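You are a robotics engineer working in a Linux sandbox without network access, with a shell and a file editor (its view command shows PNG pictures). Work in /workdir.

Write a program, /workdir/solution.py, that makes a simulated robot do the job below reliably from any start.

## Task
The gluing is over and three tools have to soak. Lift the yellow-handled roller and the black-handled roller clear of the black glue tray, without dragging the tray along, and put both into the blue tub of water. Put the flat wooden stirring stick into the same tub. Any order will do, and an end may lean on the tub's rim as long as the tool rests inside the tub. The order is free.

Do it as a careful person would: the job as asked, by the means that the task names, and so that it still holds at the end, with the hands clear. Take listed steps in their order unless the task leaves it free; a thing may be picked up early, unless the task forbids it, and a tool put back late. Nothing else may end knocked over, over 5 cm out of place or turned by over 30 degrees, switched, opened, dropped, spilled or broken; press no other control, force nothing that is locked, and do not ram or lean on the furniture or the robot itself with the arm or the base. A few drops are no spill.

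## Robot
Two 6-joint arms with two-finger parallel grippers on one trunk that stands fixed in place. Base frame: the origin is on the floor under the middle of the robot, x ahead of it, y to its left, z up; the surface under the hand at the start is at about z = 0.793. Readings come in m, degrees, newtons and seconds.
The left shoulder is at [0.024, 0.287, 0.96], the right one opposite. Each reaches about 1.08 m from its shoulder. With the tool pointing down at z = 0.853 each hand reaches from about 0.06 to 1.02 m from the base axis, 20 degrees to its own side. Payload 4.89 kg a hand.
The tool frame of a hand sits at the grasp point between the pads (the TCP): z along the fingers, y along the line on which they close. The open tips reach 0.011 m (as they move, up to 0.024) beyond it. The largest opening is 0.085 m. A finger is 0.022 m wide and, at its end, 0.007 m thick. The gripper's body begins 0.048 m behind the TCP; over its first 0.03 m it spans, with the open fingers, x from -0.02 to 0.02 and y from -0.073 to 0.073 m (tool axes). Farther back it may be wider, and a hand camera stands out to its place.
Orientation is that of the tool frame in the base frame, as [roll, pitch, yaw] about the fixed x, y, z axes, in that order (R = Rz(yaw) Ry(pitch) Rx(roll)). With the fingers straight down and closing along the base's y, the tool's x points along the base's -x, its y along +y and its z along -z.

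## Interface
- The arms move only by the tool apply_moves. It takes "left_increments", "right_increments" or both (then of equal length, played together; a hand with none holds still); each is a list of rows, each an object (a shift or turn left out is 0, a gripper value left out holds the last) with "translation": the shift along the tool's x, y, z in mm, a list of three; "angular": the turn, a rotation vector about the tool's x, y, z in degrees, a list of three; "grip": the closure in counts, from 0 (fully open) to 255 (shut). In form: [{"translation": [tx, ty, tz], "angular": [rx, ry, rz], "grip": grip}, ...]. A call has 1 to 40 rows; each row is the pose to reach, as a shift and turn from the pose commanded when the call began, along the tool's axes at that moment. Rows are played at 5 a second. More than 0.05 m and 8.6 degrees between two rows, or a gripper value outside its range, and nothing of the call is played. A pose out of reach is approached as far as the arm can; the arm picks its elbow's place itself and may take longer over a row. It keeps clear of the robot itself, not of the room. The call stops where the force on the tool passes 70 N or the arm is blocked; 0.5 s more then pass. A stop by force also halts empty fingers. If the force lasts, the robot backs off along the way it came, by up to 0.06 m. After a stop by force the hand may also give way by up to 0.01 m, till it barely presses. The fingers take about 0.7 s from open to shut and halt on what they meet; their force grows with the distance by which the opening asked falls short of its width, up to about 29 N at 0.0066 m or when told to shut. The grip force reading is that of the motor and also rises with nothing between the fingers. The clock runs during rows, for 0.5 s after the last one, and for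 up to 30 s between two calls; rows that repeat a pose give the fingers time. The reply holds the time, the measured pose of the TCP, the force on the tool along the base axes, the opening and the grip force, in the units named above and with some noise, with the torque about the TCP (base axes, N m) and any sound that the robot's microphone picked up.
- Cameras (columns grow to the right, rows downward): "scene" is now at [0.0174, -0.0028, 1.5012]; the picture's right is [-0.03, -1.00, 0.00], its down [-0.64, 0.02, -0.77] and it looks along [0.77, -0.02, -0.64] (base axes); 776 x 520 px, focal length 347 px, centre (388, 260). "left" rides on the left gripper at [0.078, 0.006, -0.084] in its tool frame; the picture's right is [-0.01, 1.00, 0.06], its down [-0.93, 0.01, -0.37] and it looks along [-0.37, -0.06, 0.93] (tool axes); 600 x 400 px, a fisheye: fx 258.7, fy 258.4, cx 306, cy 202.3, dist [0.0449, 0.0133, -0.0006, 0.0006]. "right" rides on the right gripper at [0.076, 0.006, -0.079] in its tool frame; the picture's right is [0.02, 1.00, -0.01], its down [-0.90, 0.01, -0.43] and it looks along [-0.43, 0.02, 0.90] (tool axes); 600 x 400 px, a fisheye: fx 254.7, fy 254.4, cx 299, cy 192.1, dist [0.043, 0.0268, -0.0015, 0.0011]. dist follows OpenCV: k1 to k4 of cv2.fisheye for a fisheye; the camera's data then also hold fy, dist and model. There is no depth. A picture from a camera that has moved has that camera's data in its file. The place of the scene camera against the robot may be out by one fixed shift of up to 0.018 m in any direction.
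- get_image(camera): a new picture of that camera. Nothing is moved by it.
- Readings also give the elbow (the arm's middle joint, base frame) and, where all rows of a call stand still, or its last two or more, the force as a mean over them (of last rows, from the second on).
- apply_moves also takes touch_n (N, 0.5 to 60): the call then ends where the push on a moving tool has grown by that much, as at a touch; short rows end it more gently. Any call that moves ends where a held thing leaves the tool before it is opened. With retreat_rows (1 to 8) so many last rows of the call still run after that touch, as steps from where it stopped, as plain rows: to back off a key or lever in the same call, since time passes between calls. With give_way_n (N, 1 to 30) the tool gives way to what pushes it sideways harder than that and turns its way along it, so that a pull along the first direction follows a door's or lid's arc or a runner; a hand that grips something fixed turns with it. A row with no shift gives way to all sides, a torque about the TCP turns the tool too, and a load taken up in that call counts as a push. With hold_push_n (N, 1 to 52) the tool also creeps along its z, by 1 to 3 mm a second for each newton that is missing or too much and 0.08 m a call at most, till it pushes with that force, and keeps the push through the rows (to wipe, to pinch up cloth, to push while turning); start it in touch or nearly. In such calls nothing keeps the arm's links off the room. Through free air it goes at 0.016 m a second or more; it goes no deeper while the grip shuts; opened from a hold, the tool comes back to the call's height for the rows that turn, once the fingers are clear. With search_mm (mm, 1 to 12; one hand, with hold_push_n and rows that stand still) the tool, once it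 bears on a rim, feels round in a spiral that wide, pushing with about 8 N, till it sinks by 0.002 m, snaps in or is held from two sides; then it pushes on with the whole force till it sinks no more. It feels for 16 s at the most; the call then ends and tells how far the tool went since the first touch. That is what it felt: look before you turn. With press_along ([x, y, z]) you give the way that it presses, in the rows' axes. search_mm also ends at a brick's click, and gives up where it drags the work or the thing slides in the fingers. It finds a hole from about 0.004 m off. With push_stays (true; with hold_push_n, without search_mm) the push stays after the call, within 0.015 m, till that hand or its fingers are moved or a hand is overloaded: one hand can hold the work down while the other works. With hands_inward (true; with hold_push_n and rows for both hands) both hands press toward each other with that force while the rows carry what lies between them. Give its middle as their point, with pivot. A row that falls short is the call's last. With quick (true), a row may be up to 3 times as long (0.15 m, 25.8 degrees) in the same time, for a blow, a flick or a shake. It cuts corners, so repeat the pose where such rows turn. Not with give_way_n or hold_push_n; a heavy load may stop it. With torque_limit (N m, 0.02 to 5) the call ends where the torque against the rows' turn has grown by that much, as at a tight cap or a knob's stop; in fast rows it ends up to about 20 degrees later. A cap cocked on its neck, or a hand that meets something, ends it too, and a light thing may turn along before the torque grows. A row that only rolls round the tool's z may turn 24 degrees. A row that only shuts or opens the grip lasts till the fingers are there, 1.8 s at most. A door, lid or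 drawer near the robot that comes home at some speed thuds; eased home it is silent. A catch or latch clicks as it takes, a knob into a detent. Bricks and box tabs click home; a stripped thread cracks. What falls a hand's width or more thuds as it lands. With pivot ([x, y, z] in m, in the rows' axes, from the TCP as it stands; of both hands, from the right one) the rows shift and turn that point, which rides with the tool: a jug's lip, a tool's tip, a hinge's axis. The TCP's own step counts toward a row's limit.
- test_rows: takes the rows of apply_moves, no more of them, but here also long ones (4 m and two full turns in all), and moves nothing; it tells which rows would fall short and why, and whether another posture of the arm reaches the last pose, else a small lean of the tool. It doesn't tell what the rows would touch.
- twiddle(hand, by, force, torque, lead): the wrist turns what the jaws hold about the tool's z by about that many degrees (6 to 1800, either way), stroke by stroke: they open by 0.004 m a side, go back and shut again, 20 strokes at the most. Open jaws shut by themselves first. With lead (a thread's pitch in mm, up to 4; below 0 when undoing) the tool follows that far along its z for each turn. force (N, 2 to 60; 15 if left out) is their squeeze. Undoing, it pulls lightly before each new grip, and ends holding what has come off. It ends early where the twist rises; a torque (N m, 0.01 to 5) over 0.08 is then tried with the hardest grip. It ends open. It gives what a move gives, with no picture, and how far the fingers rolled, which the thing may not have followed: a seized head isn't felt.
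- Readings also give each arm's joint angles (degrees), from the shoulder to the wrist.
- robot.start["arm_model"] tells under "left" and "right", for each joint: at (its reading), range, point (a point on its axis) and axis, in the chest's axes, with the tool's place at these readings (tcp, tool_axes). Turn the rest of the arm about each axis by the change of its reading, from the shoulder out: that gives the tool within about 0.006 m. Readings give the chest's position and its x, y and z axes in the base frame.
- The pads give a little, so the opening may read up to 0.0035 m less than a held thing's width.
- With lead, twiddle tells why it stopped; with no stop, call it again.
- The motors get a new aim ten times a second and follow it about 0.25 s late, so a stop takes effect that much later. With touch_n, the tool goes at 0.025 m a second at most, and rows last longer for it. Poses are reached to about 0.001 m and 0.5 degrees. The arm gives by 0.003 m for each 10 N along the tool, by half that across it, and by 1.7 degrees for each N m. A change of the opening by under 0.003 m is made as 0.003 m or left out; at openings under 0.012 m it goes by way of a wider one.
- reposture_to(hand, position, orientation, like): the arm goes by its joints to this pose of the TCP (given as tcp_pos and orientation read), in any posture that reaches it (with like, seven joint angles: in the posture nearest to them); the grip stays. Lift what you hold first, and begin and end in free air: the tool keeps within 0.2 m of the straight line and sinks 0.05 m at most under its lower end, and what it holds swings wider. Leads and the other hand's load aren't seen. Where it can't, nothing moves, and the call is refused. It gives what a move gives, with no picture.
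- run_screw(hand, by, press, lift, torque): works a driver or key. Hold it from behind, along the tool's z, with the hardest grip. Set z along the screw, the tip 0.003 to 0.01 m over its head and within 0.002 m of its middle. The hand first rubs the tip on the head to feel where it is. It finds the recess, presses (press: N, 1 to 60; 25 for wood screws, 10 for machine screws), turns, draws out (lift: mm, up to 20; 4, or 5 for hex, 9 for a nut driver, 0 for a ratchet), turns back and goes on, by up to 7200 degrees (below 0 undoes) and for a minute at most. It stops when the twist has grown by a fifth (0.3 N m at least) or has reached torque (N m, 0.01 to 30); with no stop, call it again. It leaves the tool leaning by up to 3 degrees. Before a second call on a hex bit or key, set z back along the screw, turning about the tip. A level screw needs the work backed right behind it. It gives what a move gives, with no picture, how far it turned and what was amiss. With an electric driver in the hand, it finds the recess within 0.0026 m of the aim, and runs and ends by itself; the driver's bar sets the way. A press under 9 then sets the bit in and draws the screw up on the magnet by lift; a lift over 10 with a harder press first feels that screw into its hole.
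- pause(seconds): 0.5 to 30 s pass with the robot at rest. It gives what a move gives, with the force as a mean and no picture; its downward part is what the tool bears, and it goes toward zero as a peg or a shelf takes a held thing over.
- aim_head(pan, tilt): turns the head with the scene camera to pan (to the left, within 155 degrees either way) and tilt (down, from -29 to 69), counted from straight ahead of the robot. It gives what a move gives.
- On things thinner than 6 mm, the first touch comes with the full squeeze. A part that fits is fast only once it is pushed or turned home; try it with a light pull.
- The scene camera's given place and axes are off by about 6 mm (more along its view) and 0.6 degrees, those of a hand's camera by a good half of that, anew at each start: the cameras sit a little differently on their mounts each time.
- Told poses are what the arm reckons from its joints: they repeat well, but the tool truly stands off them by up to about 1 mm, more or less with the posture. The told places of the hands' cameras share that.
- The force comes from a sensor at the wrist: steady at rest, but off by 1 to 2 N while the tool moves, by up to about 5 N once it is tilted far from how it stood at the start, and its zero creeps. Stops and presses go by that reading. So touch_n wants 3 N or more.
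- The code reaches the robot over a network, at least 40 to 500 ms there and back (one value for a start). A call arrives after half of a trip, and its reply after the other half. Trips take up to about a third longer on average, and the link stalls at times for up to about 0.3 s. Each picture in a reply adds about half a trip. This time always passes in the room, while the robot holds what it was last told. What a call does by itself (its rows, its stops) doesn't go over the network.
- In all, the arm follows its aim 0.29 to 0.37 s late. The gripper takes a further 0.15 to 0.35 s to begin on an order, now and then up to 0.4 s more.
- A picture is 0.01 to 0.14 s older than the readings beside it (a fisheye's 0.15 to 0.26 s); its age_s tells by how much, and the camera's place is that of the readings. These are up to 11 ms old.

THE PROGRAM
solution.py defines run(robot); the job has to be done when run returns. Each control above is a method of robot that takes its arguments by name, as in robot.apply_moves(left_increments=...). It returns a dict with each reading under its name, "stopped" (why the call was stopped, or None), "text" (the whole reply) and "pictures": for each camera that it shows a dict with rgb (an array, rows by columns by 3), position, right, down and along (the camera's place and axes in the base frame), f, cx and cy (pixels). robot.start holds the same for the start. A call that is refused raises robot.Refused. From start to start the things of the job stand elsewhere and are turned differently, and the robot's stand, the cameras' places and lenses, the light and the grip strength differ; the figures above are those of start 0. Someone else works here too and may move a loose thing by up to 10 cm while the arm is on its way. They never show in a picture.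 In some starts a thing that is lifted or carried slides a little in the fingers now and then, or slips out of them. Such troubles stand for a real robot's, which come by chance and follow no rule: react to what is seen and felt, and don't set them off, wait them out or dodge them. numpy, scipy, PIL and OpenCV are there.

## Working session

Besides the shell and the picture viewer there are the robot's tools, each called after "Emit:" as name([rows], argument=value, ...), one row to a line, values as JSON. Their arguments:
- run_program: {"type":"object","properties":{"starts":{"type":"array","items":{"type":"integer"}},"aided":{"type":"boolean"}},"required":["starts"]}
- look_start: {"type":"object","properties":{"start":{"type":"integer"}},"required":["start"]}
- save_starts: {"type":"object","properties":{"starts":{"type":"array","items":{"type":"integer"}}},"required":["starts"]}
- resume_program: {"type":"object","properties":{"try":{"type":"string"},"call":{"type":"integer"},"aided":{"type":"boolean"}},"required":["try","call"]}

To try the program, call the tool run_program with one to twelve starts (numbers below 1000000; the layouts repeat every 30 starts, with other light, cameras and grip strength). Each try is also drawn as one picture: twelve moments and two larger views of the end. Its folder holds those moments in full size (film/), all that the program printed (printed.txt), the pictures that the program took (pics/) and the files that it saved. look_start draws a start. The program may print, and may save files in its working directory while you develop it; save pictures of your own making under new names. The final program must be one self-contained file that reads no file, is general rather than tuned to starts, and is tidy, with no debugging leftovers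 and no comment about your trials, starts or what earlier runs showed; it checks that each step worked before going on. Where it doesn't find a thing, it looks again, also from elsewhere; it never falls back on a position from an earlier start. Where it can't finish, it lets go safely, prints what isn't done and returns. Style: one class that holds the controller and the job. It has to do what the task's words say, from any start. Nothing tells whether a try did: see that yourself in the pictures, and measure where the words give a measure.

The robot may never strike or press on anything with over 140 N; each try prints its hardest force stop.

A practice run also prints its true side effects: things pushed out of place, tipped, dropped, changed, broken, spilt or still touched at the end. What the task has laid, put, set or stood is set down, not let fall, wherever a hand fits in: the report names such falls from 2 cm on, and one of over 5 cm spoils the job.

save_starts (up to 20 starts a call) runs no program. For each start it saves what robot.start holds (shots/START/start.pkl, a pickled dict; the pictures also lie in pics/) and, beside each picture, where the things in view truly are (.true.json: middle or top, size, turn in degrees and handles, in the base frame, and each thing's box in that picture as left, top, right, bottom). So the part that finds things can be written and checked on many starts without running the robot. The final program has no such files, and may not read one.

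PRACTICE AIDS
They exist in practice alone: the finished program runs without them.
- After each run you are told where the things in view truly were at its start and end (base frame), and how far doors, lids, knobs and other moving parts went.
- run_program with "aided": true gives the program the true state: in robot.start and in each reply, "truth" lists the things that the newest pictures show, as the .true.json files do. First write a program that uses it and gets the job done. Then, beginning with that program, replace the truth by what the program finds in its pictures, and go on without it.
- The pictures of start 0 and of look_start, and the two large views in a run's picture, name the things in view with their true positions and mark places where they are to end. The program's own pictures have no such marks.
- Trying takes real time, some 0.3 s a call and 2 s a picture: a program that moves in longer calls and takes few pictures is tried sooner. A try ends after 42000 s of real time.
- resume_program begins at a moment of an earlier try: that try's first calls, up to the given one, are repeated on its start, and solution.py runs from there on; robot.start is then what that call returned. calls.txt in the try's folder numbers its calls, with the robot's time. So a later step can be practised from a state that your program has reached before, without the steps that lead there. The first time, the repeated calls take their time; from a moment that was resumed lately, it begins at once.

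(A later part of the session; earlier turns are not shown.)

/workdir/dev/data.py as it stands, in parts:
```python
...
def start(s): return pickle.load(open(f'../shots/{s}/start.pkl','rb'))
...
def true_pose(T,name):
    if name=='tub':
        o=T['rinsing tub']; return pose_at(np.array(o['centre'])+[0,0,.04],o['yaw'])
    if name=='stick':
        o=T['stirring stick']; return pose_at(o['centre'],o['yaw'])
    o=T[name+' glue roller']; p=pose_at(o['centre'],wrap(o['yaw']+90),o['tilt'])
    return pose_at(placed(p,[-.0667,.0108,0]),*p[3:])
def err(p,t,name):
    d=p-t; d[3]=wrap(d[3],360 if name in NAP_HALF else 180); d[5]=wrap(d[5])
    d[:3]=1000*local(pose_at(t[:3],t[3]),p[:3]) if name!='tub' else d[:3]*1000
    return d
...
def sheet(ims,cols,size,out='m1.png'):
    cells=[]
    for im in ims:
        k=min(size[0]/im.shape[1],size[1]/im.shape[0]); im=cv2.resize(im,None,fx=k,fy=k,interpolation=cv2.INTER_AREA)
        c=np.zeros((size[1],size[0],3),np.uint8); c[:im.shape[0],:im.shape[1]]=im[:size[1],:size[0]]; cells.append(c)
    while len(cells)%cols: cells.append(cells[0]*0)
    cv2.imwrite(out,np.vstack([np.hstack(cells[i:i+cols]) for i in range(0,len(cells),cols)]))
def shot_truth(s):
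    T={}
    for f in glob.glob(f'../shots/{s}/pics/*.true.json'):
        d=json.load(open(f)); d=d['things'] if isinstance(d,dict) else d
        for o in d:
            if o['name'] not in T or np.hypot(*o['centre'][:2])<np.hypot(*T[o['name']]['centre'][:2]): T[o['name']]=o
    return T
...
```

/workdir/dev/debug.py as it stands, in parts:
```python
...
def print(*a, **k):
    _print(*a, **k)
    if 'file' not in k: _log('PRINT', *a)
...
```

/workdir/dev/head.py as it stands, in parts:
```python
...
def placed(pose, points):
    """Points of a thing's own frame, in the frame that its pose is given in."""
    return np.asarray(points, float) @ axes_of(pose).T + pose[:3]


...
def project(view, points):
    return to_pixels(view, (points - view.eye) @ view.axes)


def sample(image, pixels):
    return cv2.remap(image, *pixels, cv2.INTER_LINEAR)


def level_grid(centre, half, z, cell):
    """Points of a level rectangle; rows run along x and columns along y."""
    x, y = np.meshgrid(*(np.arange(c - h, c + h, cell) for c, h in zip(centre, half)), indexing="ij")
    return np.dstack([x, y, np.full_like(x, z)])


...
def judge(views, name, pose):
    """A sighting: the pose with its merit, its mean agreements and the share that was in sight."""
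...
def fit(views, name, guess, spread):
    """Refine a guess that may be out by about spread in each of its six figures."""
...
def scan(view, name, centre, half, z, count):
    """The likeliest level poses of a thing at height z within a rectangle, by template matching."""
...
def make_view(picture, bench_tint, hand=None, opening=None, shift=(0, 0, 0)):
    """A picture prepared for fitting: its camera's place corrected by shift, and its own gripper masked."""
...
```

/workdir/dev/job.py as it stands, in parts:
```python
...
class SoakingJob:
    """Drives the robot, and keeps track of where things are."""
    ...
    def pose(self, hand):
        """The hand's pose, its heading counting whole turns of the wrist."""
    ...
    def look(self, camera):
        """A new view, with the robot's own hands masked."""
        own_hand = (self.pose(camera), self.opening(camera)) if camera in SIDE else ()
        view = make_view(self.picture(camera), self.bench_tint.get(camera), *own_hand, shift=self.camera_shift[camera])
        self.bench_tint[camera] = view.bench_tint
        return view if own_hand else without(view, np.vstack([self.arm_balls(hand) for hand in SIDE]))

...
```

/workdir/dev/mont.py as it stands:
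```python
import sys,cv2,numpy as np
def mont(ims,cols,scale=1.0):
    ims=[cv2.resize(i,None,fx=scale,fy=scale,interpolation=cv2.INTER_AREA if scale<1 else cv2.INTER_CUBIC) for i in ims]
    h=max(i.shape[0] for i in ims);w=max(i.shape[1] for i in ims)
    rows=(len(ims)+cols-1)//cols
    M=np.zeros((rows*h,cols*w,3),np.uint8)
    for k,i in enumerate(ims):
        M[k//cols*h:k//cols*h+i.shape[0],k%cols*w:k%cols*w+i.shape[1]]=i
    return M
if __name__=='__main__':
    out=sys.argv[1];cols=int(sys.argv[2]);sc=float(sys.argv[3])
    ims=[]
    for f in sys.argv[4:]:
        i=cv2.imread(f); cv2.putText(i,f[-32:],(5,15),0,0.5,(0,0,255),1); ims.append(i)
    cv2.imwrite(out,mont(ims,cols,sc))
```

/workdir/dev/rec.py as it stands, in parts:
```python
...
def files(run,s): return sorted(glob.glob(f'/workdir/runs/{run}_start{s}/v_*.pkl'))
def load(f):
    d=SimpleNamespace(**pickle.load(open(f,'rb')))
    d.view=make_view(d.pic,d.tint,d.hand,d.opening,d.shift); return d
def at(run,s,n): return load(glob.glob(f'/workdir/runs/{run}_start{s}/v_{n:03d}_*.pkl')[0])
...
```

```bash
cd /workdir && for s in 35 45; do echo == $s; sed -E 's/ +/ /g' runs/017_start$s/log.txt | grep -B2 "SEE find stick\|SEE refit stick\|SEE survey" | grep -v "^--" | grep -v "SEE contents" | cut -c1-140 | head -40; done
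```

```text
== 35
15 picture scene wall 39
 SEE survey tub ok [478.8 85.1 867.5 82. 0. 0. ] e0.95 c0.89 s0.85 err [-15.2 8.1 -4.5 -0. 0. ]
 SEE survey box NO [ 847.4 -262.2 927.3 0. 0. 0. ] e0.88 c0.31 s0.86 err [-3.6 1.8 -0.7 0. 0. ]
16 t42 l 12 [ 575.7 365.5 1120.4 0. 0. -0.2] F [0.0, -0.2, 0.5] w85.3 
17 picture left wall 64
 SEE find stick NO [495.8 179. 779.1 -9.6 0.5 0. ] e0.78 c1.00 s1.00 err [ 47.8 466. -14.9 54.4 0.5]
18 t45 l 7 [ 550.5 479.7 1121.3 0. 0. -0.2] F [0.6, -0.3, -0.4] w85.3 
19 picture left wall 69
 SEE find stick ok [697.6 319.6 792.2 -86.7 3.4 0. ] e0.83 c0.87 s1.00 err [249.6 606.6 -1.8 -22.7 3.4]
23 t53 l 4 [697.2 320.2 936.5 -86.6 3.7 -0.3] F [0.3, 0.0, 0.1] w85.3 
24 picture left wall 79
 SEE refit stick NO [704.3 317.7 792.8 -90.6 1.9 0. ] e0.55 c0.77 s1.00 err [256.3 604.7 -1.2 -26.6 1.9]
30 t72 l 13 [ 737. 318.8 1122.7 -0.1 0. 0.1] F [-0.6, -0.8, -0.6] w85.3 
31 picture left wall 102
 SEE find stick NO [575.4 67.7 791.7 83.1 -2.8 0. ] e0.65 c1.00 s1.00 err [127.4 354.7 -2.3 -32.9 -2.8]
32 t75 l 8 [ 800.3 159.9 1120.2 -0.1 0. 0.1] F [0.2, 0.3, -0.2] w85.3 
33 picture left wall 106
 SEE find stick ok [626.9 411.2 791.7 -2.6 -0.1 0. ] e0.88 c0.83 s0.92 err [178.9 698.2 -2.3 61.4 -0.1]
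37 t83 l 4 [627.1 410.8 936.3 -2.8 -0.1 0. ] F [-0.2, 0.6, -0.5] w85.3 
38 picture left wall 114
 SEE refit stick NO [605. 406.1 774.5 -6.7 2. 0. ] e0.35 c0.90 s1.00 err [157. 693.1 -19.5 57.3 2. ]
44 t100 l 14 [ 667.3 411.2 1120.7 0.1 -0.1 -0. ] F [-0.2, 0.4, -0.1] w85.3 
45 picture left wall 133
 SEE find stick NO [694.9 318.1 780.7 -82.7 6.8 0. ] e0.63 c0.91 s1.00 err [246.9 605.1 -13.3 -18.7 6.8]
46 t104 l 8 [ 550.2 479.8 1121.5 0.1 -0.1 -0. ] F [0.2, 0.4, 0.0] w85.3 
47 picture left wall 137
 SEE find stick ok [697.7 318.9 791.9 -86.6 3.6 0. ] e0.84 c0.91 s1.00 err [249.7 605.9 -2.1 -22.6 3.6]
51 t112 l 4 [697.9 319.1 934.9 -86.6 3.7 0.1] F [0.3, 0.7, -0.6] w85.3 
52 picture left wall 145
 SEE refit stick NO [703.4 316.8 788.1 -90. 0.2 0. ] e0.52 c0.77 s1.00 err [255.4 603.8 -5.9 -26. 0.2]
58 t130 l 13 [ 737.7 319.5 1120.8 0. 0.2 0.1] F [-0.6, 0.7, 0.0] w85.3 
59 picture left wall 164
 SEE find stick NO [579.4 71.8 795.4 81. 0.3 0. ] e0.62 c1.00 s1.00 err [131.4 358.8 1.4 -35. 0.3]
60 t133 l 8 [ 799.9 159.3 1121.7 0. -0.2 -0. ] F [0.3, 0.3, -0.1] w85.3 
61 picture left wall 168
 SEE find stick ok [626.9 410.6 792.2 -2.7 0.1 0. ] e0.87 c0.82 s0.92 err [178.9 697.6 -1.8 61.3 0.1]
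65 t141 l 4 [626.5 410.4 936.2 -2.7 0.2 0. ] F [0.1, 0.8, -0.1] w85.3 
66 picture left wall 175
 SEE refit stick NO [600. 400.6 782.5 -1. 1.7 0. ] e0.38 c0.92 s1.00 err [152. 687.6 -11.5 63. 1.7]
133 t284 l 14 [ 666.7 410.3 1122.5 0. -0.1 0.2] F [-0.2, 0.0, 0.3] w85.3 
== 45
15 picture scene wall 42
 SEE survey tub ok [558. 89.3 868.9 -7.5 0. 0. ] e0.90 c0.83 s0.85 err [ -2. -10.7 -3.1 -0.5 0. ]
 SEE survey box ok [ 959. -238. 926.8 -0.9 0. 0. ] e0.89 c0.94 s0.86 err [-1. -2. -1.2 -0.9 0. ]
16 t39 l 10 [ 687.5 269. 1120.5 0.1 0. -0.1] F [-0.1, -0.2, -0.4] w85.1 
17 picture left wall 58
 SEE find stick NO [567.7 189.9 806.9 -8.2 2.2 0. ] e0.64 c0.99 s1.00 err [-31.3 613.9 12.9 -16.2 2.2]
18 t42 l 8 [ 799. 159. 1120.7 -0.4 0.1 0.1] F [0.3, -0.1, -0.3] w85.1 
19 picture left wall 62
 SEE find stick NO [657.5 61.5 793.2 81.5 -3.2 0. ] e0.65 c0.98 s1.00 err [ 58.5 485.5 -0.8 73.5 -3.2]
20 t46 l 10 [ 549.9 159.8 1120.7 0.1 0. -0. ] F [-0.2, 0.7, -0.6] w85.1 
21 picture left wall 67
 SEE find stick ok [ 477.3 -102.4 776.7 -86.6 5.2 0. ] e0.85 c0.93 s1.00 err [-121.7 321.6 -17.3 85.4 5.2]
26 t57 r 4 [ 477.8 -102.1 920. -86.3 5.3 -0.1] F [-0.4, 0.0, 0.4] w85.1 
27 picture right wall 78
 SEE refit stick NO [478.1 -98.4 783.9 -86.6 3.8 0. ] e0.63 c0.89 s1.00 err [-120.9 325.6 -10.1 85.4 3.8]
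35 t83 r 16 [ 516.6 -101.8 1119.7 0.2 0.3 -0.2] F [-0.4, -0.1, 0.7] w85.1 
36 picture right wall 104
 SEE find stick NO [464.4 -99.3 873.6 -89.5 -2.5 0. ] e0.74 c0.90 s1.00 err [-134.6 324.7 79.6 82.5 -2.5]
37 t86 r 6 [ 549.6 -160.7 1120.9 0.2 -0.2 0.3] F [0.2, 0.6, 0.0] w85.1 
38 picture right wall 107
 SEE find stick NO [ 599.9 -414.2 784.8 7.5 0.3 0. ] e0.74 c1.00 s1.00 err [ 0.9 9.8 -9.2 -0.5 0.3]
40 t94 l 15 [ 548.3 159.5 1120.4 -0.3 0.2 -0. ] F [-0.5, 0.8, -0.3] w85.1 
41 picture left wall 114
 SEE find stick ok [ 477.4 -101.6 777.3 -87.2 6.2 0. ] e0.83 c0.94 s1.00 err [-121.6 322.4 -16.7 84.8 6.2]
46 t106 r 4 [ 477.5 -101.5 921.1 -87.2 6.3 0. ] F [-0.1, 0.6, 0.4] w85.1 
47 picture right wall 126
 SEE refit stick NO [478.2 -94.9 785.2 -86.8 2.2 0. ] e0.65 c0.88 s1.00 err [-120.8 329.1 -8.8 85.2 2.2]
55 t132 r 16 [ 517. -101.8 1119. 0.1 0.2 -0.2] F [0.1, 0.0, 0.0] w85.1 
56 picture right wall 150
 SEE find stick NO [462.1 -95.8 887. -89.2 -0.1 0. ] e0.74 c0.90 s1.00 err [-136.9 328.2 93. 82.8 -0.1]
57 t134 r 6 [ 550.3 -160. 1121.6 0.1 -0.2 -0. ] F [0.0, 0.8, 0.4] w85.1 
58 picture right wall 154
 SEE find stick NO [ 599.7 -409.6 791. 7.9 -0.2 0. ] e0.75 c1.00 s1.00 err [ 0.7 14.4 -3. -0.1 -0.2]
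60 t143 l 15 [ 547.7 159.3 1118.7 -0.4 0.1 0.4] F [-0.6, 0.7, -0.5] w85.1 
61 picture left wall 164
 SEE find stick ok [ 477.6 -101.2 777.7 -86.8 5.9 0. ] e0.83 c0.93 s1.00 err [-121.4 322.8 -16.3 85.2 5.9]
66 t154 r 4 [ 477.1 -100.7 920.7 -86.6 5.9 -0.1] F [-0.1, 0.1, 0.4] w85.1 
67 picture right wall 176
 SEE refit stick NO [478.3 -99.3 784.8 -86.8 5.3 0. ] e0.65 c0.87 s1.00 err [-120.7 324.7 -9.2 85.2 5.3]
75 t180 r 16 [ 514.8 -100.8 1121. 0.4 -0.2 -0.1] F [0.1, -0.1, 0.6] w85.1 
```

```bash
cd /workdir/dev && cat data.py; cat > t30.py <<'E'
from rec import *
ims=[]
for s,n in [(45,12),(45,38),(45,21),(35,12),(35,19),(35,33)]:
    d=at('017',s,n); im=d.pic['rgb'].copy()
    if d.cam=='scene': im=cv2.resize(im[100:400,150:600],(900,600),interpolation=cv2.INTER_CUBIC)
    else: im=cv2.resize(im,(900,600),interpolation=cv2.INTER_CUBIC)
    ims.append(im)
cv2.imwrite('m1.png',np.vstack([np.hstack([ims[i],ims[i+3]]) for i in range(3)])[...,::-1])
E
python3 t30.py
```

```text
import glob,pickle,json,re,time
import numpy as np, cv2
import head as H
from head import *
from mont import mont
np.set_printoptions(precision=1,suppress=True,linewidth=170)
def handpose(d,h): return pose_from(np.array(d[h+'_tcp_pos']),Rotation.from_euler('xyz',d[h+'_orientation'],degrees=True).as_matrix()@HAND_TO_TOOL)
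def campose(p):
    A=np.column_stack([p['right'],p['down'],p['along']]); return np.array(p['position']),Rotation.from_matrix(A).as_matrix()
def start(s): return pickle.load(open(f'../shots/{s}/start.pkl','rb'))
def hand_from_cam(s,h,p):
    d=start(s); hp=handpose(d,h); e0,A0=campose(d['pictures'][h]); e,A=campose(p)
    R=A@A0.T@axes_of(hp); return pose_from(e-R@local(hp,e0),R)
OPEN={'stick45':.04,'held':.018,'tub':.018,'pre':.055,'seated':.018}
def rec(s,tag,run='004',k=0):
    fs=sorted(glob.glob(f'../runs/{run}_start{s}/v_*{tag}.pkl'))
    if len(fs)<=k: return None
    f=fs[k]; v=pickle.load(open(f,'rb')); cam=f.split('_')[-2]
    op=([o for t,o in OPEN.items() if tag.endswith(t)]+[FULL_OPENING])[0]
    return SimpleNamespace(pic=v['pic'],truth=v['truth'],cam=cam,hand=None if cam=='scene' else hand_from_cam(s,cam,v['pic']),opening=None if cam=='scene' else op)
def true_pose(T,name):
    if name=='tub':
        o=T['rinsing tub']; return pose_at(np.array(o['centre'])+[0,0,.04],o['yaw'])
    if name=='stick':
        o=T['stirring stick']; return pose_at(o['centre'],o['yaw'])
    o=T[name+' glue roller']; p=pose_at(o['centre'],wrap(o['yaw']+90),o['tilt'])
    return pose_at(placed(p,[-.0667,.0108,0]),*p[3:])
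def err(p,t,name):
    d=p-t; d[3]=wrap(d[3],360 if name in NAP_HALF else 180); d[5]=wrap(d[5])
    d[:3]=1000*local(pose_at(t[:3],t[3]),p[:3]) if name!='tub' else d[:3]*1000
    return d
def draw(view,items,sc=1,mask=True):
    im=view.rgb[:,:,::-1].copy()
    if mask: im[view.valid<.5]=im[view.valid<.5]*.7+[0,0,50]
    im=cv2.resize(im.clip(0,255).astype(np.uint8),None,fx=sc,fy=sc,interpolation=cv2.INTER_CUBIC)
    for name,pose in items:
        st=SHAPES[name].strokes
        pts,f=outline(st,local(pose,view.eye)[None]); pts=pts[0][f[0]&(st[:,16]>0)]
        px=np.stack(project(view,placed(pose,pts)),-1)
        cv2.polylines(im,list((((px+.5)*sc-.5)*16).round().astype(np.int32)),False,(0,255,0),1,cv2.LINE_AA,4)
    return im
def crop(view,items,sc=3,pad=25,mask=False):
    im=draw(view,items,sc,mask); P=[]
    for n,p in items: P.append(np.column_stack(project(view,placed(p,SHAPES[n].strokes[:,:3]))))
    P=np.vstack(P); lo=np.maximum(P.min(0)-pad,0)*sc; hi=(P.max(0)+pad)*sc
    return im[int(lo[1]):int(hi[1]),int(lo[0]):int(hi[0])]
def sheet(ims,cols,size,out='m1.png'):
    cells=[]
    for im in ims:
        k=min(size[0]/im.shape[1],size[1]/im.shape[0]); im=cv2.resize(im,None,fx=k,fy=k,interpolation=cv2.INTER_AREA)
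        c=np.zeros((size[1],size[0],3),np.uint8); c[:im.shape[0],:im.shape[1]]=im[:size[1],:size[0]]; cells.append(c)
    while len(cells)%cols: cells.append(cells[0]*0)
    cv2.imwrite(out,np.vstack([np.hstack(cells[i:i+cols]) for i in range(0,len(cells),cols)]))
def shot_truth(s):
    T={}
    for f in glob.glob(f'../shots/{s}/pics/*.true.json'):
        d=json.load(open(f)); d=d['things'] if isinstance(d,dict) else d
        for o in d:
            if o['name'] not in T or np.hypot(*o['centre'][:2])<np.hypot(*T[o['name']]['centre'][:2]): T[o['name']]=o
    return T
def from_hand(v): return seen_from(v,v.hand)
```

View /workdir/dev/m1.png

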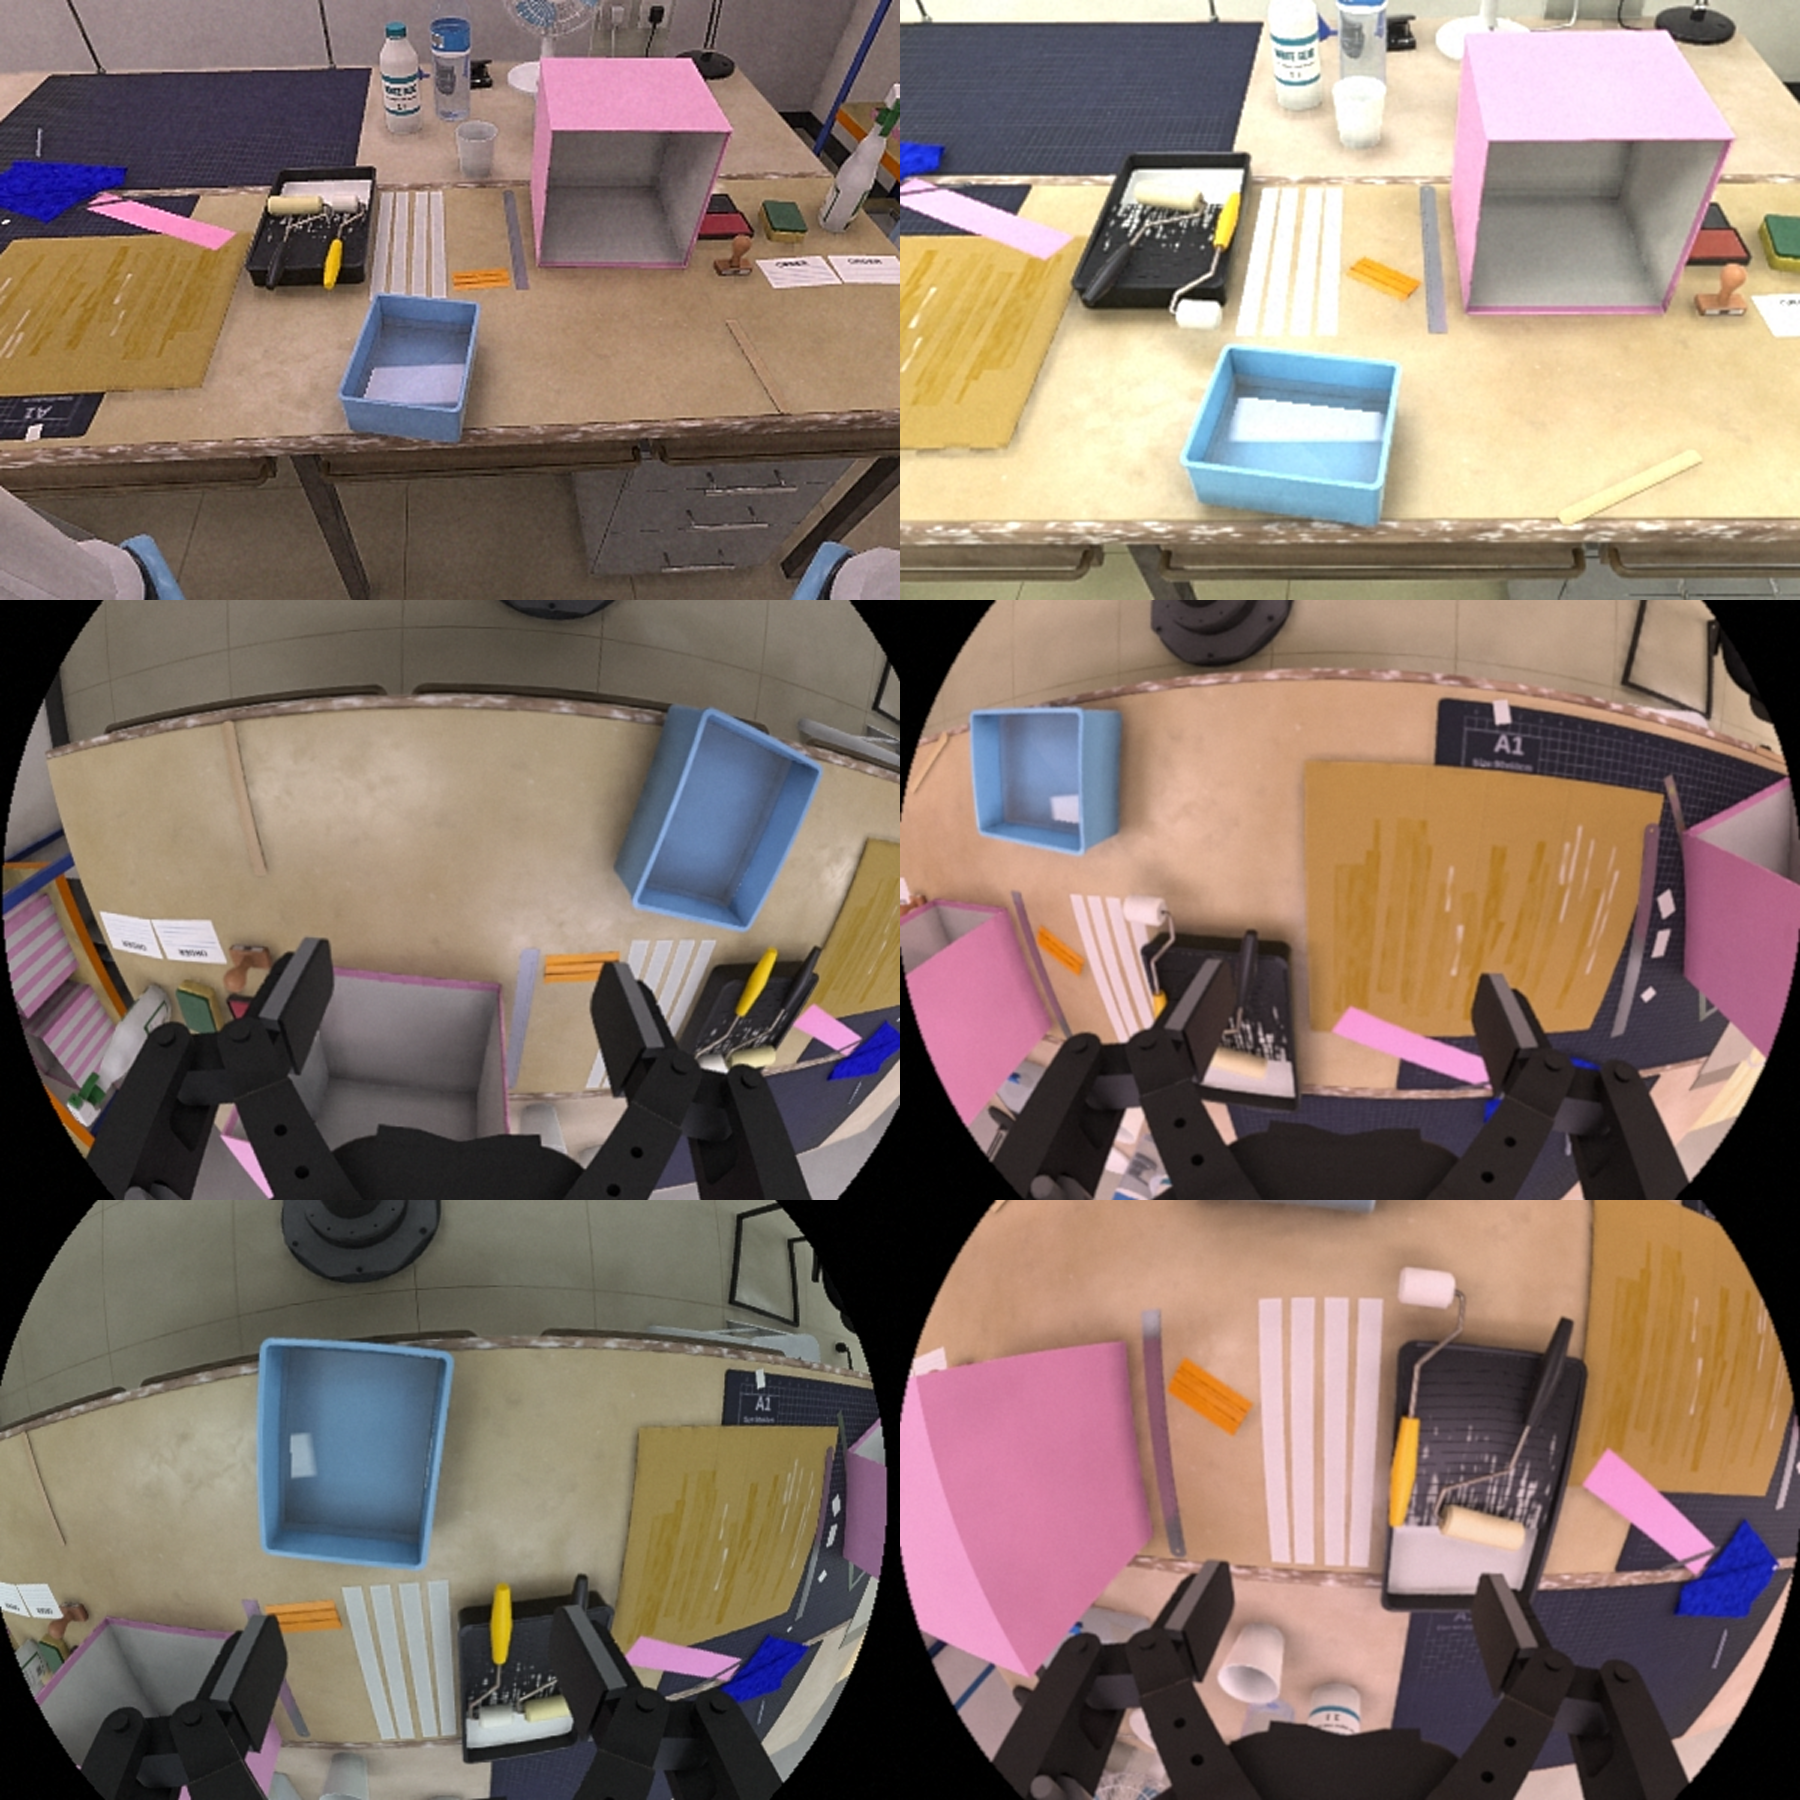

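```bash
cd /workdir/dev && nproc; free -g | head -2; cat > t31.py <<'E'
from rec import *
import collections
print(collections.Counter(f.split('/')[3][:3]+f.split('_')[-1][:-4] for f in glob.glob('/workdir/runs/*/v_*.pkl')))
print(sorted(int(x.split('/')[-1]) for x in glob.glob('/workdir/shots/*')))
for s in (35,45,48,32):
    d=at('017',s,12); d2=load([f for f in files('017',s) if 'scene' in f][2]); v=d.view; v.eye+=d2.shift
    T=d.truth['stirring stick']; print(s,T,d2.bench,d2.shift)
    t=true_pose(d.truth,'stick')
    a=fit([v],'stick',t,(.006,.006,.002,2,0,0)); print(' true',err(a.pose,t,'stick'),'m%.2f e%.2f c%.2f'%(a.merit,a.edge,a.colour))
    for h in (.002,.082):
      for g in scan(v,'stick',(.65,0),(.3,.62),d2.bench+h,6):
        a=fit([v],'stick',g,(0.004, 0.004, 0.006, 2, 3, 0)); print('   ',a.pose*[1e3,1e3,1e3,1,1,1],'m%.2f e%.2f c%.2f'%(a.merit,a.edge,a.colour))
E
python3 t31.py
```

```text
2
               total        used        free      shared  buff/cache   available
Mem:               3           0           3           0           0           3
Counter({'017left': 274, '012left': 140, '017right': 139, '010left': 104, '017scene': 93, '010right': 92, '012right': 84, '012scene': 64, '010scene': 47, '004survey': 30, '004blatub': 30, '004yeltub': 30, '004yelheld': 20, '004blaheld': 20, '003': 20, '004stick45': 17, '009left': 17, '009right': 15, '004stickafter': 13, '004stick140': 13, '004stickheld': 13, '006seated': 12, '002': 12, '007seated': 10, '004yelafter': 10, '004sticktub': 10, '004blapre': 10, '004end': 10, '004blaafter': 10, '004yelA': 10, '004yelpre': 10, '004park': 10, '004blaA': 10, '004yelB': 10, '004blaB': 10, '009scene': 8, '004lost': 5})
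[0, 1, 2, 3, 4, 5, 6, 7, 8, 9, 10, 11, 12, 13, 14, 15, 16, 17, 18, 19]
35 {'name': 'stirring stick', 'centre': [0.448, -0.287, 0.794], 'size': [0.19, 0.018, 0.004], 'yaw': 116.0, 'tilt': 0, 'foot_top_z': [0.792, 0.796]} 0.7912722338694534 [ 0. -0.  0.]
 true [-1.9 -0.  -1.8 -0.1  0.   0. ] m0.70 e0.80 c0.60
    [591.9 409.1 792.1  -6.2  -2.5   0. ] m0.88 e0.78 c1.00
    [685.6 314.7 790.3 -89.6   7.    0. ] m0.78 e0.69 c0.96
    [499.1 -33.1 798.2  -7.5  -3.6   0. ] m0.76 e0.66 c1.00
    [478.2 -29.8 790.5  -6.6  13.9   0. ] m0.87 e0.77 c0.99
    [400.9 354.6 788.4 -89.6  -0.8   0. ] m0.66 e0.64 c0.83
    [401.5 435.8 789.  -90.1  -0.2   0. ] m0.67 e0.63 c0.89
    [536.3 364.5 865.3  -4.5  -1.7   0. ] m0.91 e0.81 c1.00
    [449.5 -32.1 876.   -7.    4.1   0. ] m0.78 e0.68 c1.00
    [ 900.8 -601.1  877.2  -92.9   -3.6    0. ] m0.84 e0.78 c0.91
    [ 908.9 -613.5  872.1   89.1    1.5    0. ] m0.81 e0.76 c0.91
    [527.1 358.1 876.   -3.4  -0.1   0. ] m0.91 e0.81 c1.00
    [615.  272.8 870.  -88.2  -2.    0. ] m0.75 e0.76 c0.78
45 {'name': 'stirring stick', 'centre': [0.599, -0.424, 0.794], 'size': [0.19, 0.018, 0.004], 'yaw': -172.0, 'tilt': 0, 'foot_top_z': [0.792, 0.796]} 0.7907818796536449 [0. 0. 0.]
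 true [  1.8 -16.2  -1.7  -0.5   0.    0. ] m0.71 e0.61 c1.00
    [537.5  14.9 794.8  -8.    4.5   0. ] m0.83 e0.75 c0.94
    [636.8 418.  791.4   0.2  -1.5   0. ] m0.83 e0.73 c0.99
    [730.  316.2 794.2 -91.9  -0.2   0. ] m0.82 e0.72 c0.99
    [568.5  10.3 793.8  -6.9   1.4   0. ] m0.75 e0.65 c1.00
    [ 483.1 -229.5  792.4  -87.7   -2.4    0. ] m0.75 e0.69 c0.91
    [ 595.2 -412.1  787.3    3.6    3.2    0. ] m0.77 e0.67 c1.00
    [646.9 269.2 873.5  87.8  -1.3   0. ] m0.86 e0.77 c0.99
    [651.1 291.5 869.9 -93.3  -3.1   0. ] m0.85 e0.76 c0.99
    [483.8  13.6 861.6  -6.4   8.    0. ] m0.82 e0.74 c0.95
    [519.3   7.8 876.6  -7.5  -4.1   0. ] m0.73 e0.63 c1.00
    [ 426.7 -119.3  867.8  -85.2    2.4    0. ] m0.70 e0.63 c0.94
    [394.4 437.7 867.8 -86.9  -1.1   0. ] m0.56 e0.51 c0.90
48 {'name': 'stirring stick', 'centre': [0.537, -0.363, 0.796], 'size': [0.19, 0.018, 0.004], 'yaw': 154.0, 'tilt': 0, 'foot_top_z': [0.794, 0.798]} 0.79438 [-0.  0.  0.]
 true [-0.6  5.3  0.6 -1.3  0.   0. ] m0.90 e0.80 c1.00
    [ 537.7 -369.8  794.8  -27.3   -1.1    0. ] m0.91 e0.81 c1.00
    [415.  377.8 791.4 -90.9  -1.5   0. ] m0.68 e0.68 c0.79
    [471.8 -38.4 801.2 -23.6   6.5   0. ] m0.77 e0.74 c0.87
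    [484.5 -41.5 791.5 -24.7  -0.3   0. ] m0.74 e0.70 c0.87
    [ 387.2 -420.8  792.    88.7    1.4    0. ] m0.70 e0.65 c0.90
    [ 396.9 -134.1  792.9   88.3   -1.1    0. ] m0.71 e0.69 c0.84
    [617.7 238.5 871.8 -89.4  -1.2   0. ] m0.81 e0.71 c1.00
    [ 479.6 -329.   868.5  -27.2    5.     0. ] m0.83 e0.73 c1.00
    [ 349.2 -112.   873.9   89.4   -1.6    0. ] m0.61 e0.62 c0.78
    [418.9 -31.6 875.5 -23.6   1.9   0. ] m0.76 e0.71 c0.90
    [432.4 -36.4 871.1 -23.    5.2   0. ] m0.77 e0.72 c0.91
    [ 469.1 -322.5  876.9  -27.     3.8    0. ] m0.78 e0.68 c1.00
32 {'name': 'stirring stick', 'centre': [0.596, -0.419, 0.792], 'size': [0.19, 0.018, 0.004], 'yaw': 68.0, 'tilt': 0, 'foot_top_z': [0.79, 0.794]} 0.789836 [-0. -0.  0.]
 true [ 0.5  3.6 -0.5  0.1  0.   0. ] m1.02 e0.92 c1.00
    [ 592.8 -417.3  791.6   68.5   -0.3    0. ] m1.02 e0.92 c1.00
    [501.3  20.6 789.9  60.3   0.2   0. ] m0.88 e0.82 c0.93
    [ 516.1 -111.2  792.   -29.5    5.     0. ] m0.82 e0.74 c0.95
    [442.1 113.2 787.2 -91.7  -1.7   0. ] m0.73 e0.71 c0.85
    [ 595.6 -419.2  788.4   67.7    0.5    0. ] m1.02 e0.92 c1.00
    [451.6 392.3 786.8 -92.6  -2.3   0. ] m0.77 e0.71 c0.93
    [ 523.8 -378.9  868.9   71.9   -3.5    0. ] m0.95 e0.85 c1.00
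    [ 534.3 -368.8  863.3   72.6   -4.7    0. ] m0.89 e0.79 c1.00
    [455.4 -99.9 875.7 -27.6  12.1   0. ] m0.81 e0.72 c0.97
    [ 913.4 -525.9  869.4  -88.7    3.7    0. ] m0.80 e0.72 c0.96
    [386.8  85.9 876.2 -90.1  -0.2   0. ] m0.65 e0.59 c0.93
    [630.3 260.  867.9 -83.9  -1.9   0. ] m0.84 e0.75 c0.98
```

```bash
cd /workdir/dev && cat > t32.py <<'E'
from rec import *
import os
# data set: first scene picture of each start, and hand pictures taken while the stick lay on the bench
D=[]
for run in ('009','010','012','017'):
  for folder in sorted(glob.glob(f'/workdir/runs/{run}_start*')):
    s=int(folder.split('start')[1]); fs=files(run,s)
    raw=[pickle.load(open(f,'rb')) for f in fs]
    if not raw or 'bench' not in raw[0]: print('skip',folder); continue
    sc=[i for i,r in enumerate(raw) if r['cam']=='scene']
    shift=raw[sc[-1]]['shift']; seen=set()
    for i,(f,r) in enumerate(zip(fs,raw)):
        if i<sc[0]: continue
        T=r['truth'].get('stirring stick')
        if T is None: continue
        bench=raw[-1]['bench']
        if r['cam']=='scene':
            if i!=sc[0]: continue
            r['shift']=shift; centre,half=(.65,0),(.3,.62)
        else:
            if r['hand'][2]<bench+.3 or abs(r['hand'][4])>2: continue
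            key=(r['cam'],*np.round(r['hand'][:2]/.03),*np.round(np.array(T['centre'])/.02))
            if key in seen: continue
            seen.add(key); centre,half=r['hand'][:2],(.24,.26)
        inside=T['centre'][2]<bench+.01 and (abs(np.subtract(T['centre'][:2],centre))<np.array(half)-.01).all()
        D.append(dict(f=f,tag=f'{run}_{s}_{f[-14:-4].split("v_")[-1]}',shift=r['shift'],bench=bench,centre=centre,half=half,inside=inside,cam=r['cam'],true=true_pose(r['truth'],'stick')))
pickle.dump(D,open('stickset.pkl','wb'))
print(len(D),sum(d['inside'] for d in D),sum(d['cam']=='scene' for d in D))
def strip(v,p):
    g=level_grid((0,0),(.14,.04),.002,.001); return sample(v.rgb,project(v,placed(p,g))).transpose(1,0,2).clip(0,255).astype(np.uint8)[...,::-1].copy()
ims={True:[],False:[]}
for d in D:
    if d['inside']:
        r=SimpleNamespace(**pickle.load(open(d['f'],'rb'))); v=make_view(r.pic,r.tint,r.hand,r.opening,d['shift'])
        im=strip(v,d['true']); cv2.putText(im,d['tag'],(2,10),0,.35,(0,0,0)); ims[d['cam']=='scene'].append(im)
sheet(ims[True]+ims[False],6,(282,82))
E
python3 t32.py
```

```text
136 58 29
```

View /workdir/dev/m1.png

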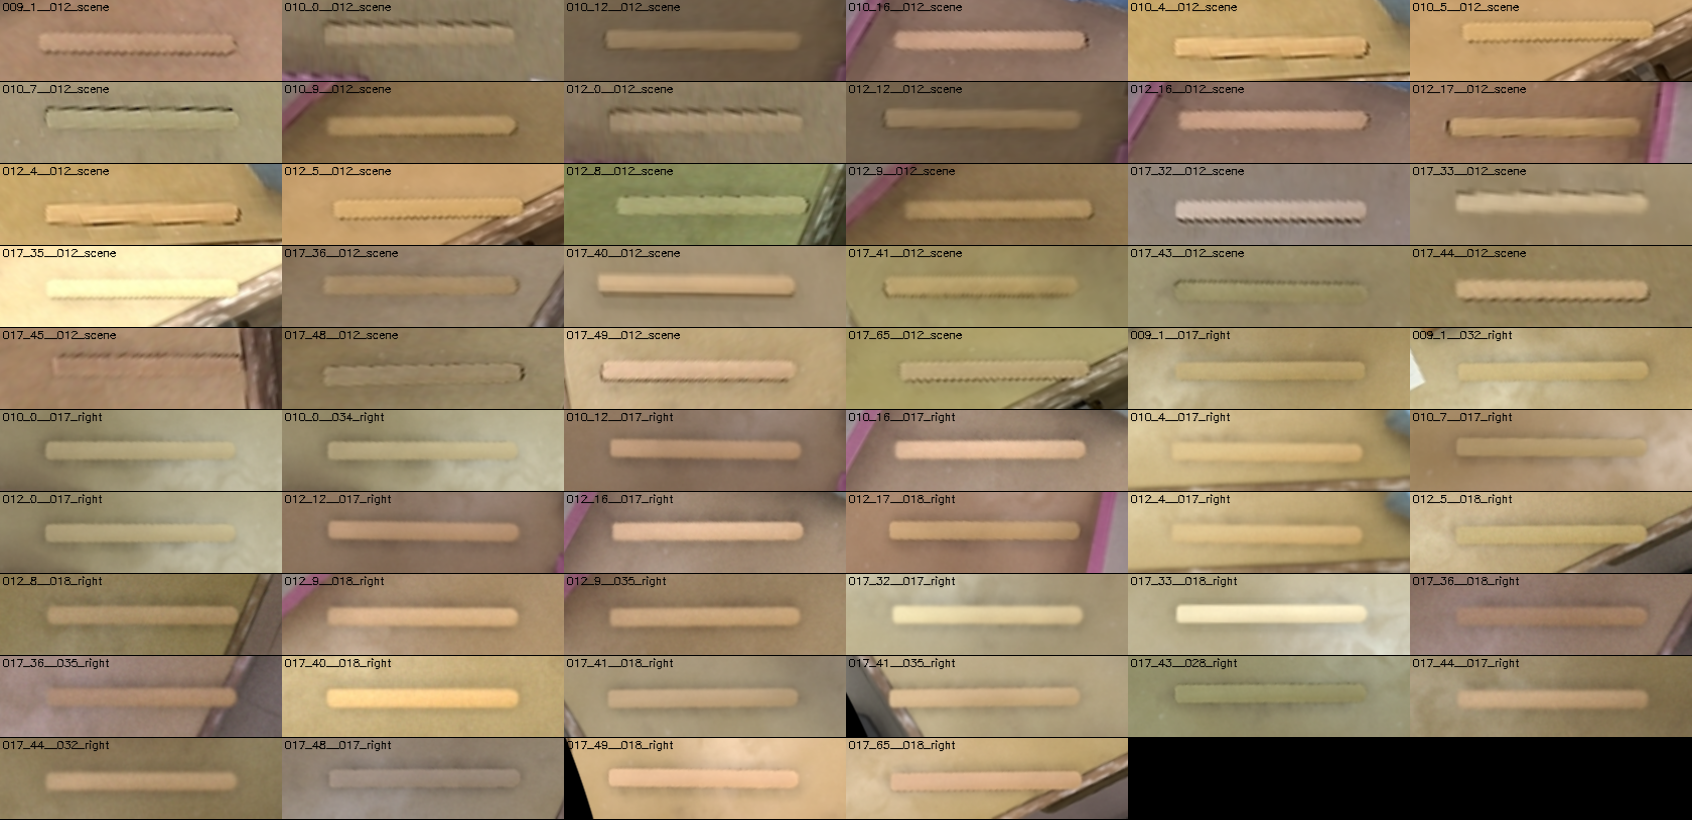

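Emit:
save_starts(starts=[60,61,62,63,64,66,67,68,69,70,71,72,73,74,75,76,77,78,79,95])

```text
shots/60: start.pkl, pics/000_scene.true.json, pics/000_right.true.json, pics/000_left.true.json
shots/61: start.pkl, pics/000_scene.true.json, pics/000_right.true.json, pics/000_left.true.json
shots/62: start.pkl, pics/000_scene.true.json, pics/000_right.true.json, pics/000_left.true.json
shots/63: start.pkl, pics/000_scene.true.json, pics/000_right.true.json, pics/000_left.true.json
shots/64: start.pkl, pics/000_scene.true.json, pics/000_right.true.json, pics/000_left.true.json
shots/66: start.pkl, pics/000_scene.true.json, pics/000_right.true.json, pics/000_left.true.json
shots/67: start.pkl, pics/000_scene.true.json, pics/000_right.true.json, pics/000_left.true.json
shots/68: start.pkl, pics/000_scene.true.json, pics/000_right.true.json, pics/000_left.true.json
shots/69: start.pkl, pics/000_scene.true.json, pics/000_right.true.json, pics/000_left.true.json
shots/70: start.pkl, pics/000_scene.true.json, pics/000_right.true.json, pics/000_left.true.json
shots/71: start.pkl, pics/000_scene.true.json, pics/000_right.true.json, pics/000_left.true.json
shots/72: start.pkl, pics/000_scene.true.json, pics/000_right.true.json, pics/000_left.true.json
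shots/73: start.pkl, pics/000_scene.true.json, pics/000_right.true.json, pics/000_left.true.json
shots/74: start.pkl, pics/000_scene.true.json, pics/000_right.true.json, pics/000_left.true.json
shots/75: start.pkl, pics/000_scene.true.json, pics/000_right.true.json, pics/000_left.true.json
shots/76: start.pkl, pics/000_scene.true.json, pics/000_right.true.json, pics/000_left.true.json
shots/77: start.pkl, pics/000_scene.true.json, pics/000_right.true.json, pics/000_left.true.json
shots/78: start.pkl, pics/000_scene.true.json, pics/000_right.true.json, pics/000_left.true.json
shots/79: start.pkl, pics/000_scene.true.json, pics/000_right.true.json, pics/000_left.true.json
shots/95: start.pkl, pics/000_scene.true.json, pics/000_right.true.json, pics/000_left.true.json
```

Emit:
save_starts(starts=[90,91,92,93,94,96,97,98,99,100,101,102,103,104,105,106,107,108,109,125])

```text
shots/90: start.pkl, pics/000_scene.true.json, pics/000_right.true.json, pics/000_left.true.json
shots/91: start.pkl, pics/000_scene.true.json, pics/000_right.true.json, pics/000_left.true.json
shots/92: start.pkl, pics/000_scene.true.json, pics/000_right.true.json, pics/000_left.true.json
shots/93: start.pkl, pics/000_scene.true.json, pics/000_right.true.json, pics/000_left.true.json
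shots/94: start.pkl, pics/000_scene.true.json, pics/000_right.true.json, pics/000_left.true.json
shots/96: start.pkl, pics/000_scene.true.json, pics/000_right.true.json, pics/000_left.true.json
shots/97: start.pkl, pics/000_scene.true.json, pics/000_right.true.json, pics/000_left.true.json
shots/98: start.pkl, pics/000_scene.true.json, pics/000_right.true.json, pics/000_left.true.json
shots/99: start.pkl, pics/000_scene.true.json, pics/000_right.true.json, pics/000_left.true.json
shots/100: start.pkl, pics/000_scene.true.json, pics/000_right.true.json, pics/000_left.true.json
shots/101: start.pkl, pics/000_scene.true.json, pics/000_right.true.json, pics/000_left.true.json
shots/102: start.pkl, pics/000_scene.true.json, pics/000_right.true.json, pics/000_left.true.json
shots/103: start.pkl, pics/000_scene.true.json, pics/000_right.true.json, pics/000_left.true.json
shots/104: start.pkl, pics/000_scene.true.json, pics/000_right.true.json, pics/000_left.true.json
shots/105: start.pkl, pics/000_scene.true.json, pics/000_right.true.json, pics/000_left.true.json
shots/106: start.pkl, pics/000_scene.true.json, pics/000_right.true.json, pics/000_left.true.json
shots/107: start.pkl, pics/000_scene.true.json, pics/000_right.true.json, pics/000_left.true.json
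shots/108: start.pkl, pics/000_scene.true.json, pics/000_right.true.json, pics/000_left.true.json
shots/109: start.pkl, pics/000_scene.true.json, pics/000_right.true.json, pics/000_left.true.json
shots/125: start.pkl, pics/000_scene.true.json, pics/000_right.true.json, pics/000_left.true.json
```

Emit:
save_starts(starts=[120,121,122,123,124,126,127,128,129,130,131,132,133,134,135,136,137,138,139,155])

```text
shots/120: start.pkl, pics/000_scene.true.json, pics/000_right.true.json, pics/000_left.true.json
shots/121: start.pkl, pics/000_scene.true.json, pics/000_right.true.json, pics/000_left.true.json
shots/122: start.pkl, pics/000_scene.true.json, pics/000_right.true.json, pics/000_left.true.json
shots/123: start.pkl, pics/000_scene.true.json, pics/000_right.true.json, pics/000_left.true.json
shots/124: start.pkl, pics/000_scene.true.json, pics/000_right.true.json, pics/000_left.true.json
shots/126: start.pkl, pics/000_scene.true.json, pics/000_right.true.json, pics/000_left.true.json
shots/127: start.pkl, pics/000_scene.true.json, pics/000_right.true.json, pics/000_left.true.json
shots/128: start.pkl, pics/000_scene.true.json, pics/000_right.true.json, pics/000_left.true.json
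shots/129: start.pkl, pics/000_scene.true.json, pics/000_right.true.json, pics/000_left.true.json
shots/130: start.pkl, pics/000_scene.true.json, pics/000_right.true.json, pics/000_left.true.json
shots/131: start.pkl, pics/000_scene.true.json, pics/000_right.true.json, pics/000_left.true.json
shots/132: start.pkl, pics/000_scene.true.json, pics/000_right.true.json, pics/000_left.true.json
shots/133: start.pkl, pics/000_scene.true.json, pics/000_right.true.json, pics/000_left.true.json
shots/134: start.pkl, pics/000_scene.true.json, pics/000_right.true.json, pics/000_left.true.json
shots/135: start.pkl, pics/000_scene.true.json, pics/000_right.true.json, pics/000_left.true.json
shots/136: start.pkl, pics/000_scene.true.json, pics/000_right.true.json, pics/000_left.true.json
shots/137: start.pkl, pics/000_scene.true.json, pics/000_right.true.json, pics/000_left.true.json
shots/138: start.pkl, pics/000_scene.true.json, pics/000_right.true.json, pics/000_left.true.json
shots/139: start.pkl, pics/000_scene.true.json, pics/000_right.true.json, pics/000_left.true.json
shots/155: start.pkl, pics/000_scene.true.json, pics/000_right.true.json, pics/000_left.true.json
```

```bash
cd /workdir/dev && cat > sets.py <<'E'
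from rec import *
from data import shot_truth
SHOTS=sorted(int(x.split('/')[-1]) for x in glob.glob('/workdir/shots/*'))
def shot(s,cam):
    d=start(s); job=SoakingJob(SimpleNamespace(start=d)); job.picture=lambda c:d['pictures'][c]
    T=shot_truth(s); return SimpleNamespace(view=job.look(cam),truth=T,bench=T['rinsing tub']['foot_top_z'][0],hand=None if cam=='scene' else job.pose(cam))
def stick_cases(kinds=('rec','shot')):
    if 'rec' in kinds:
      for d in pickle.load(open('stickset.pkl','rb')):
        r=SimpleNamespace(**pickle.load(open(d['f'],'rb')))
        yield SimpleNamespace(**d,view=make_view(r.pic,r.tint,r.hand,r.opening,d['shift']))
    if 'shot' in kinds:
      for s in SHOTS:
        for cam in ('scene','right','left'):
            d=shot(s,cam)
            if 'stirring stick' not in d.truth: continue
            t=true_pose(d.truth,'stick'); centre,half=((.65,0),(.3,.62)) if cam=='scene' else (d.hand[:2],(.24,.3))
            seen=judge([d.view],'stick',t).seen
            yield SimpleNamespace(tag=f's{s}_{cam}',view=d.view,bench=d.bench,centre=centre,half=half,cam=cam,true=t,inside=seen>.95 and (abs(t[:2]-centre)<np.array(half)-.015).all())
E
cat > t33.py <<'E'
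from sets import *
# cache the rectified pictures
C=[]
for d in stick_cases():
    cell=.002; border=66
    grid=level_grid(d.centre,np.add(d.half,border*cell),d.bench+.004,cell); px=project(d.view,grid)
    C.append(dict(tag=d.tag,cam=d.cam,inside=d.inside,true=d.true,origin=grid[0,0],tint=d.view.bench_tint,
      rgb=sample(cv2.GaussianBlur(d.view.rgb,(0,0),.7),px).round().clip(0,255).astype(np.uint8),valid=cv2.erode(sample(d.view.valid,px),np.ones((3,3)))>.5))
pickle.dump(C,open('flat.pkl','wb')); print(len(C),sum(c['inside'] for c in C))
E
time python3 t33.py; ls -la flat.pkl
```

```text
376 213
-rw-r--r-- 1 agent agent 307413386 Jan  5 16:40 flat.pkl
real	0m37.673s
user	0m33.446s
sys	0m3.246s
```

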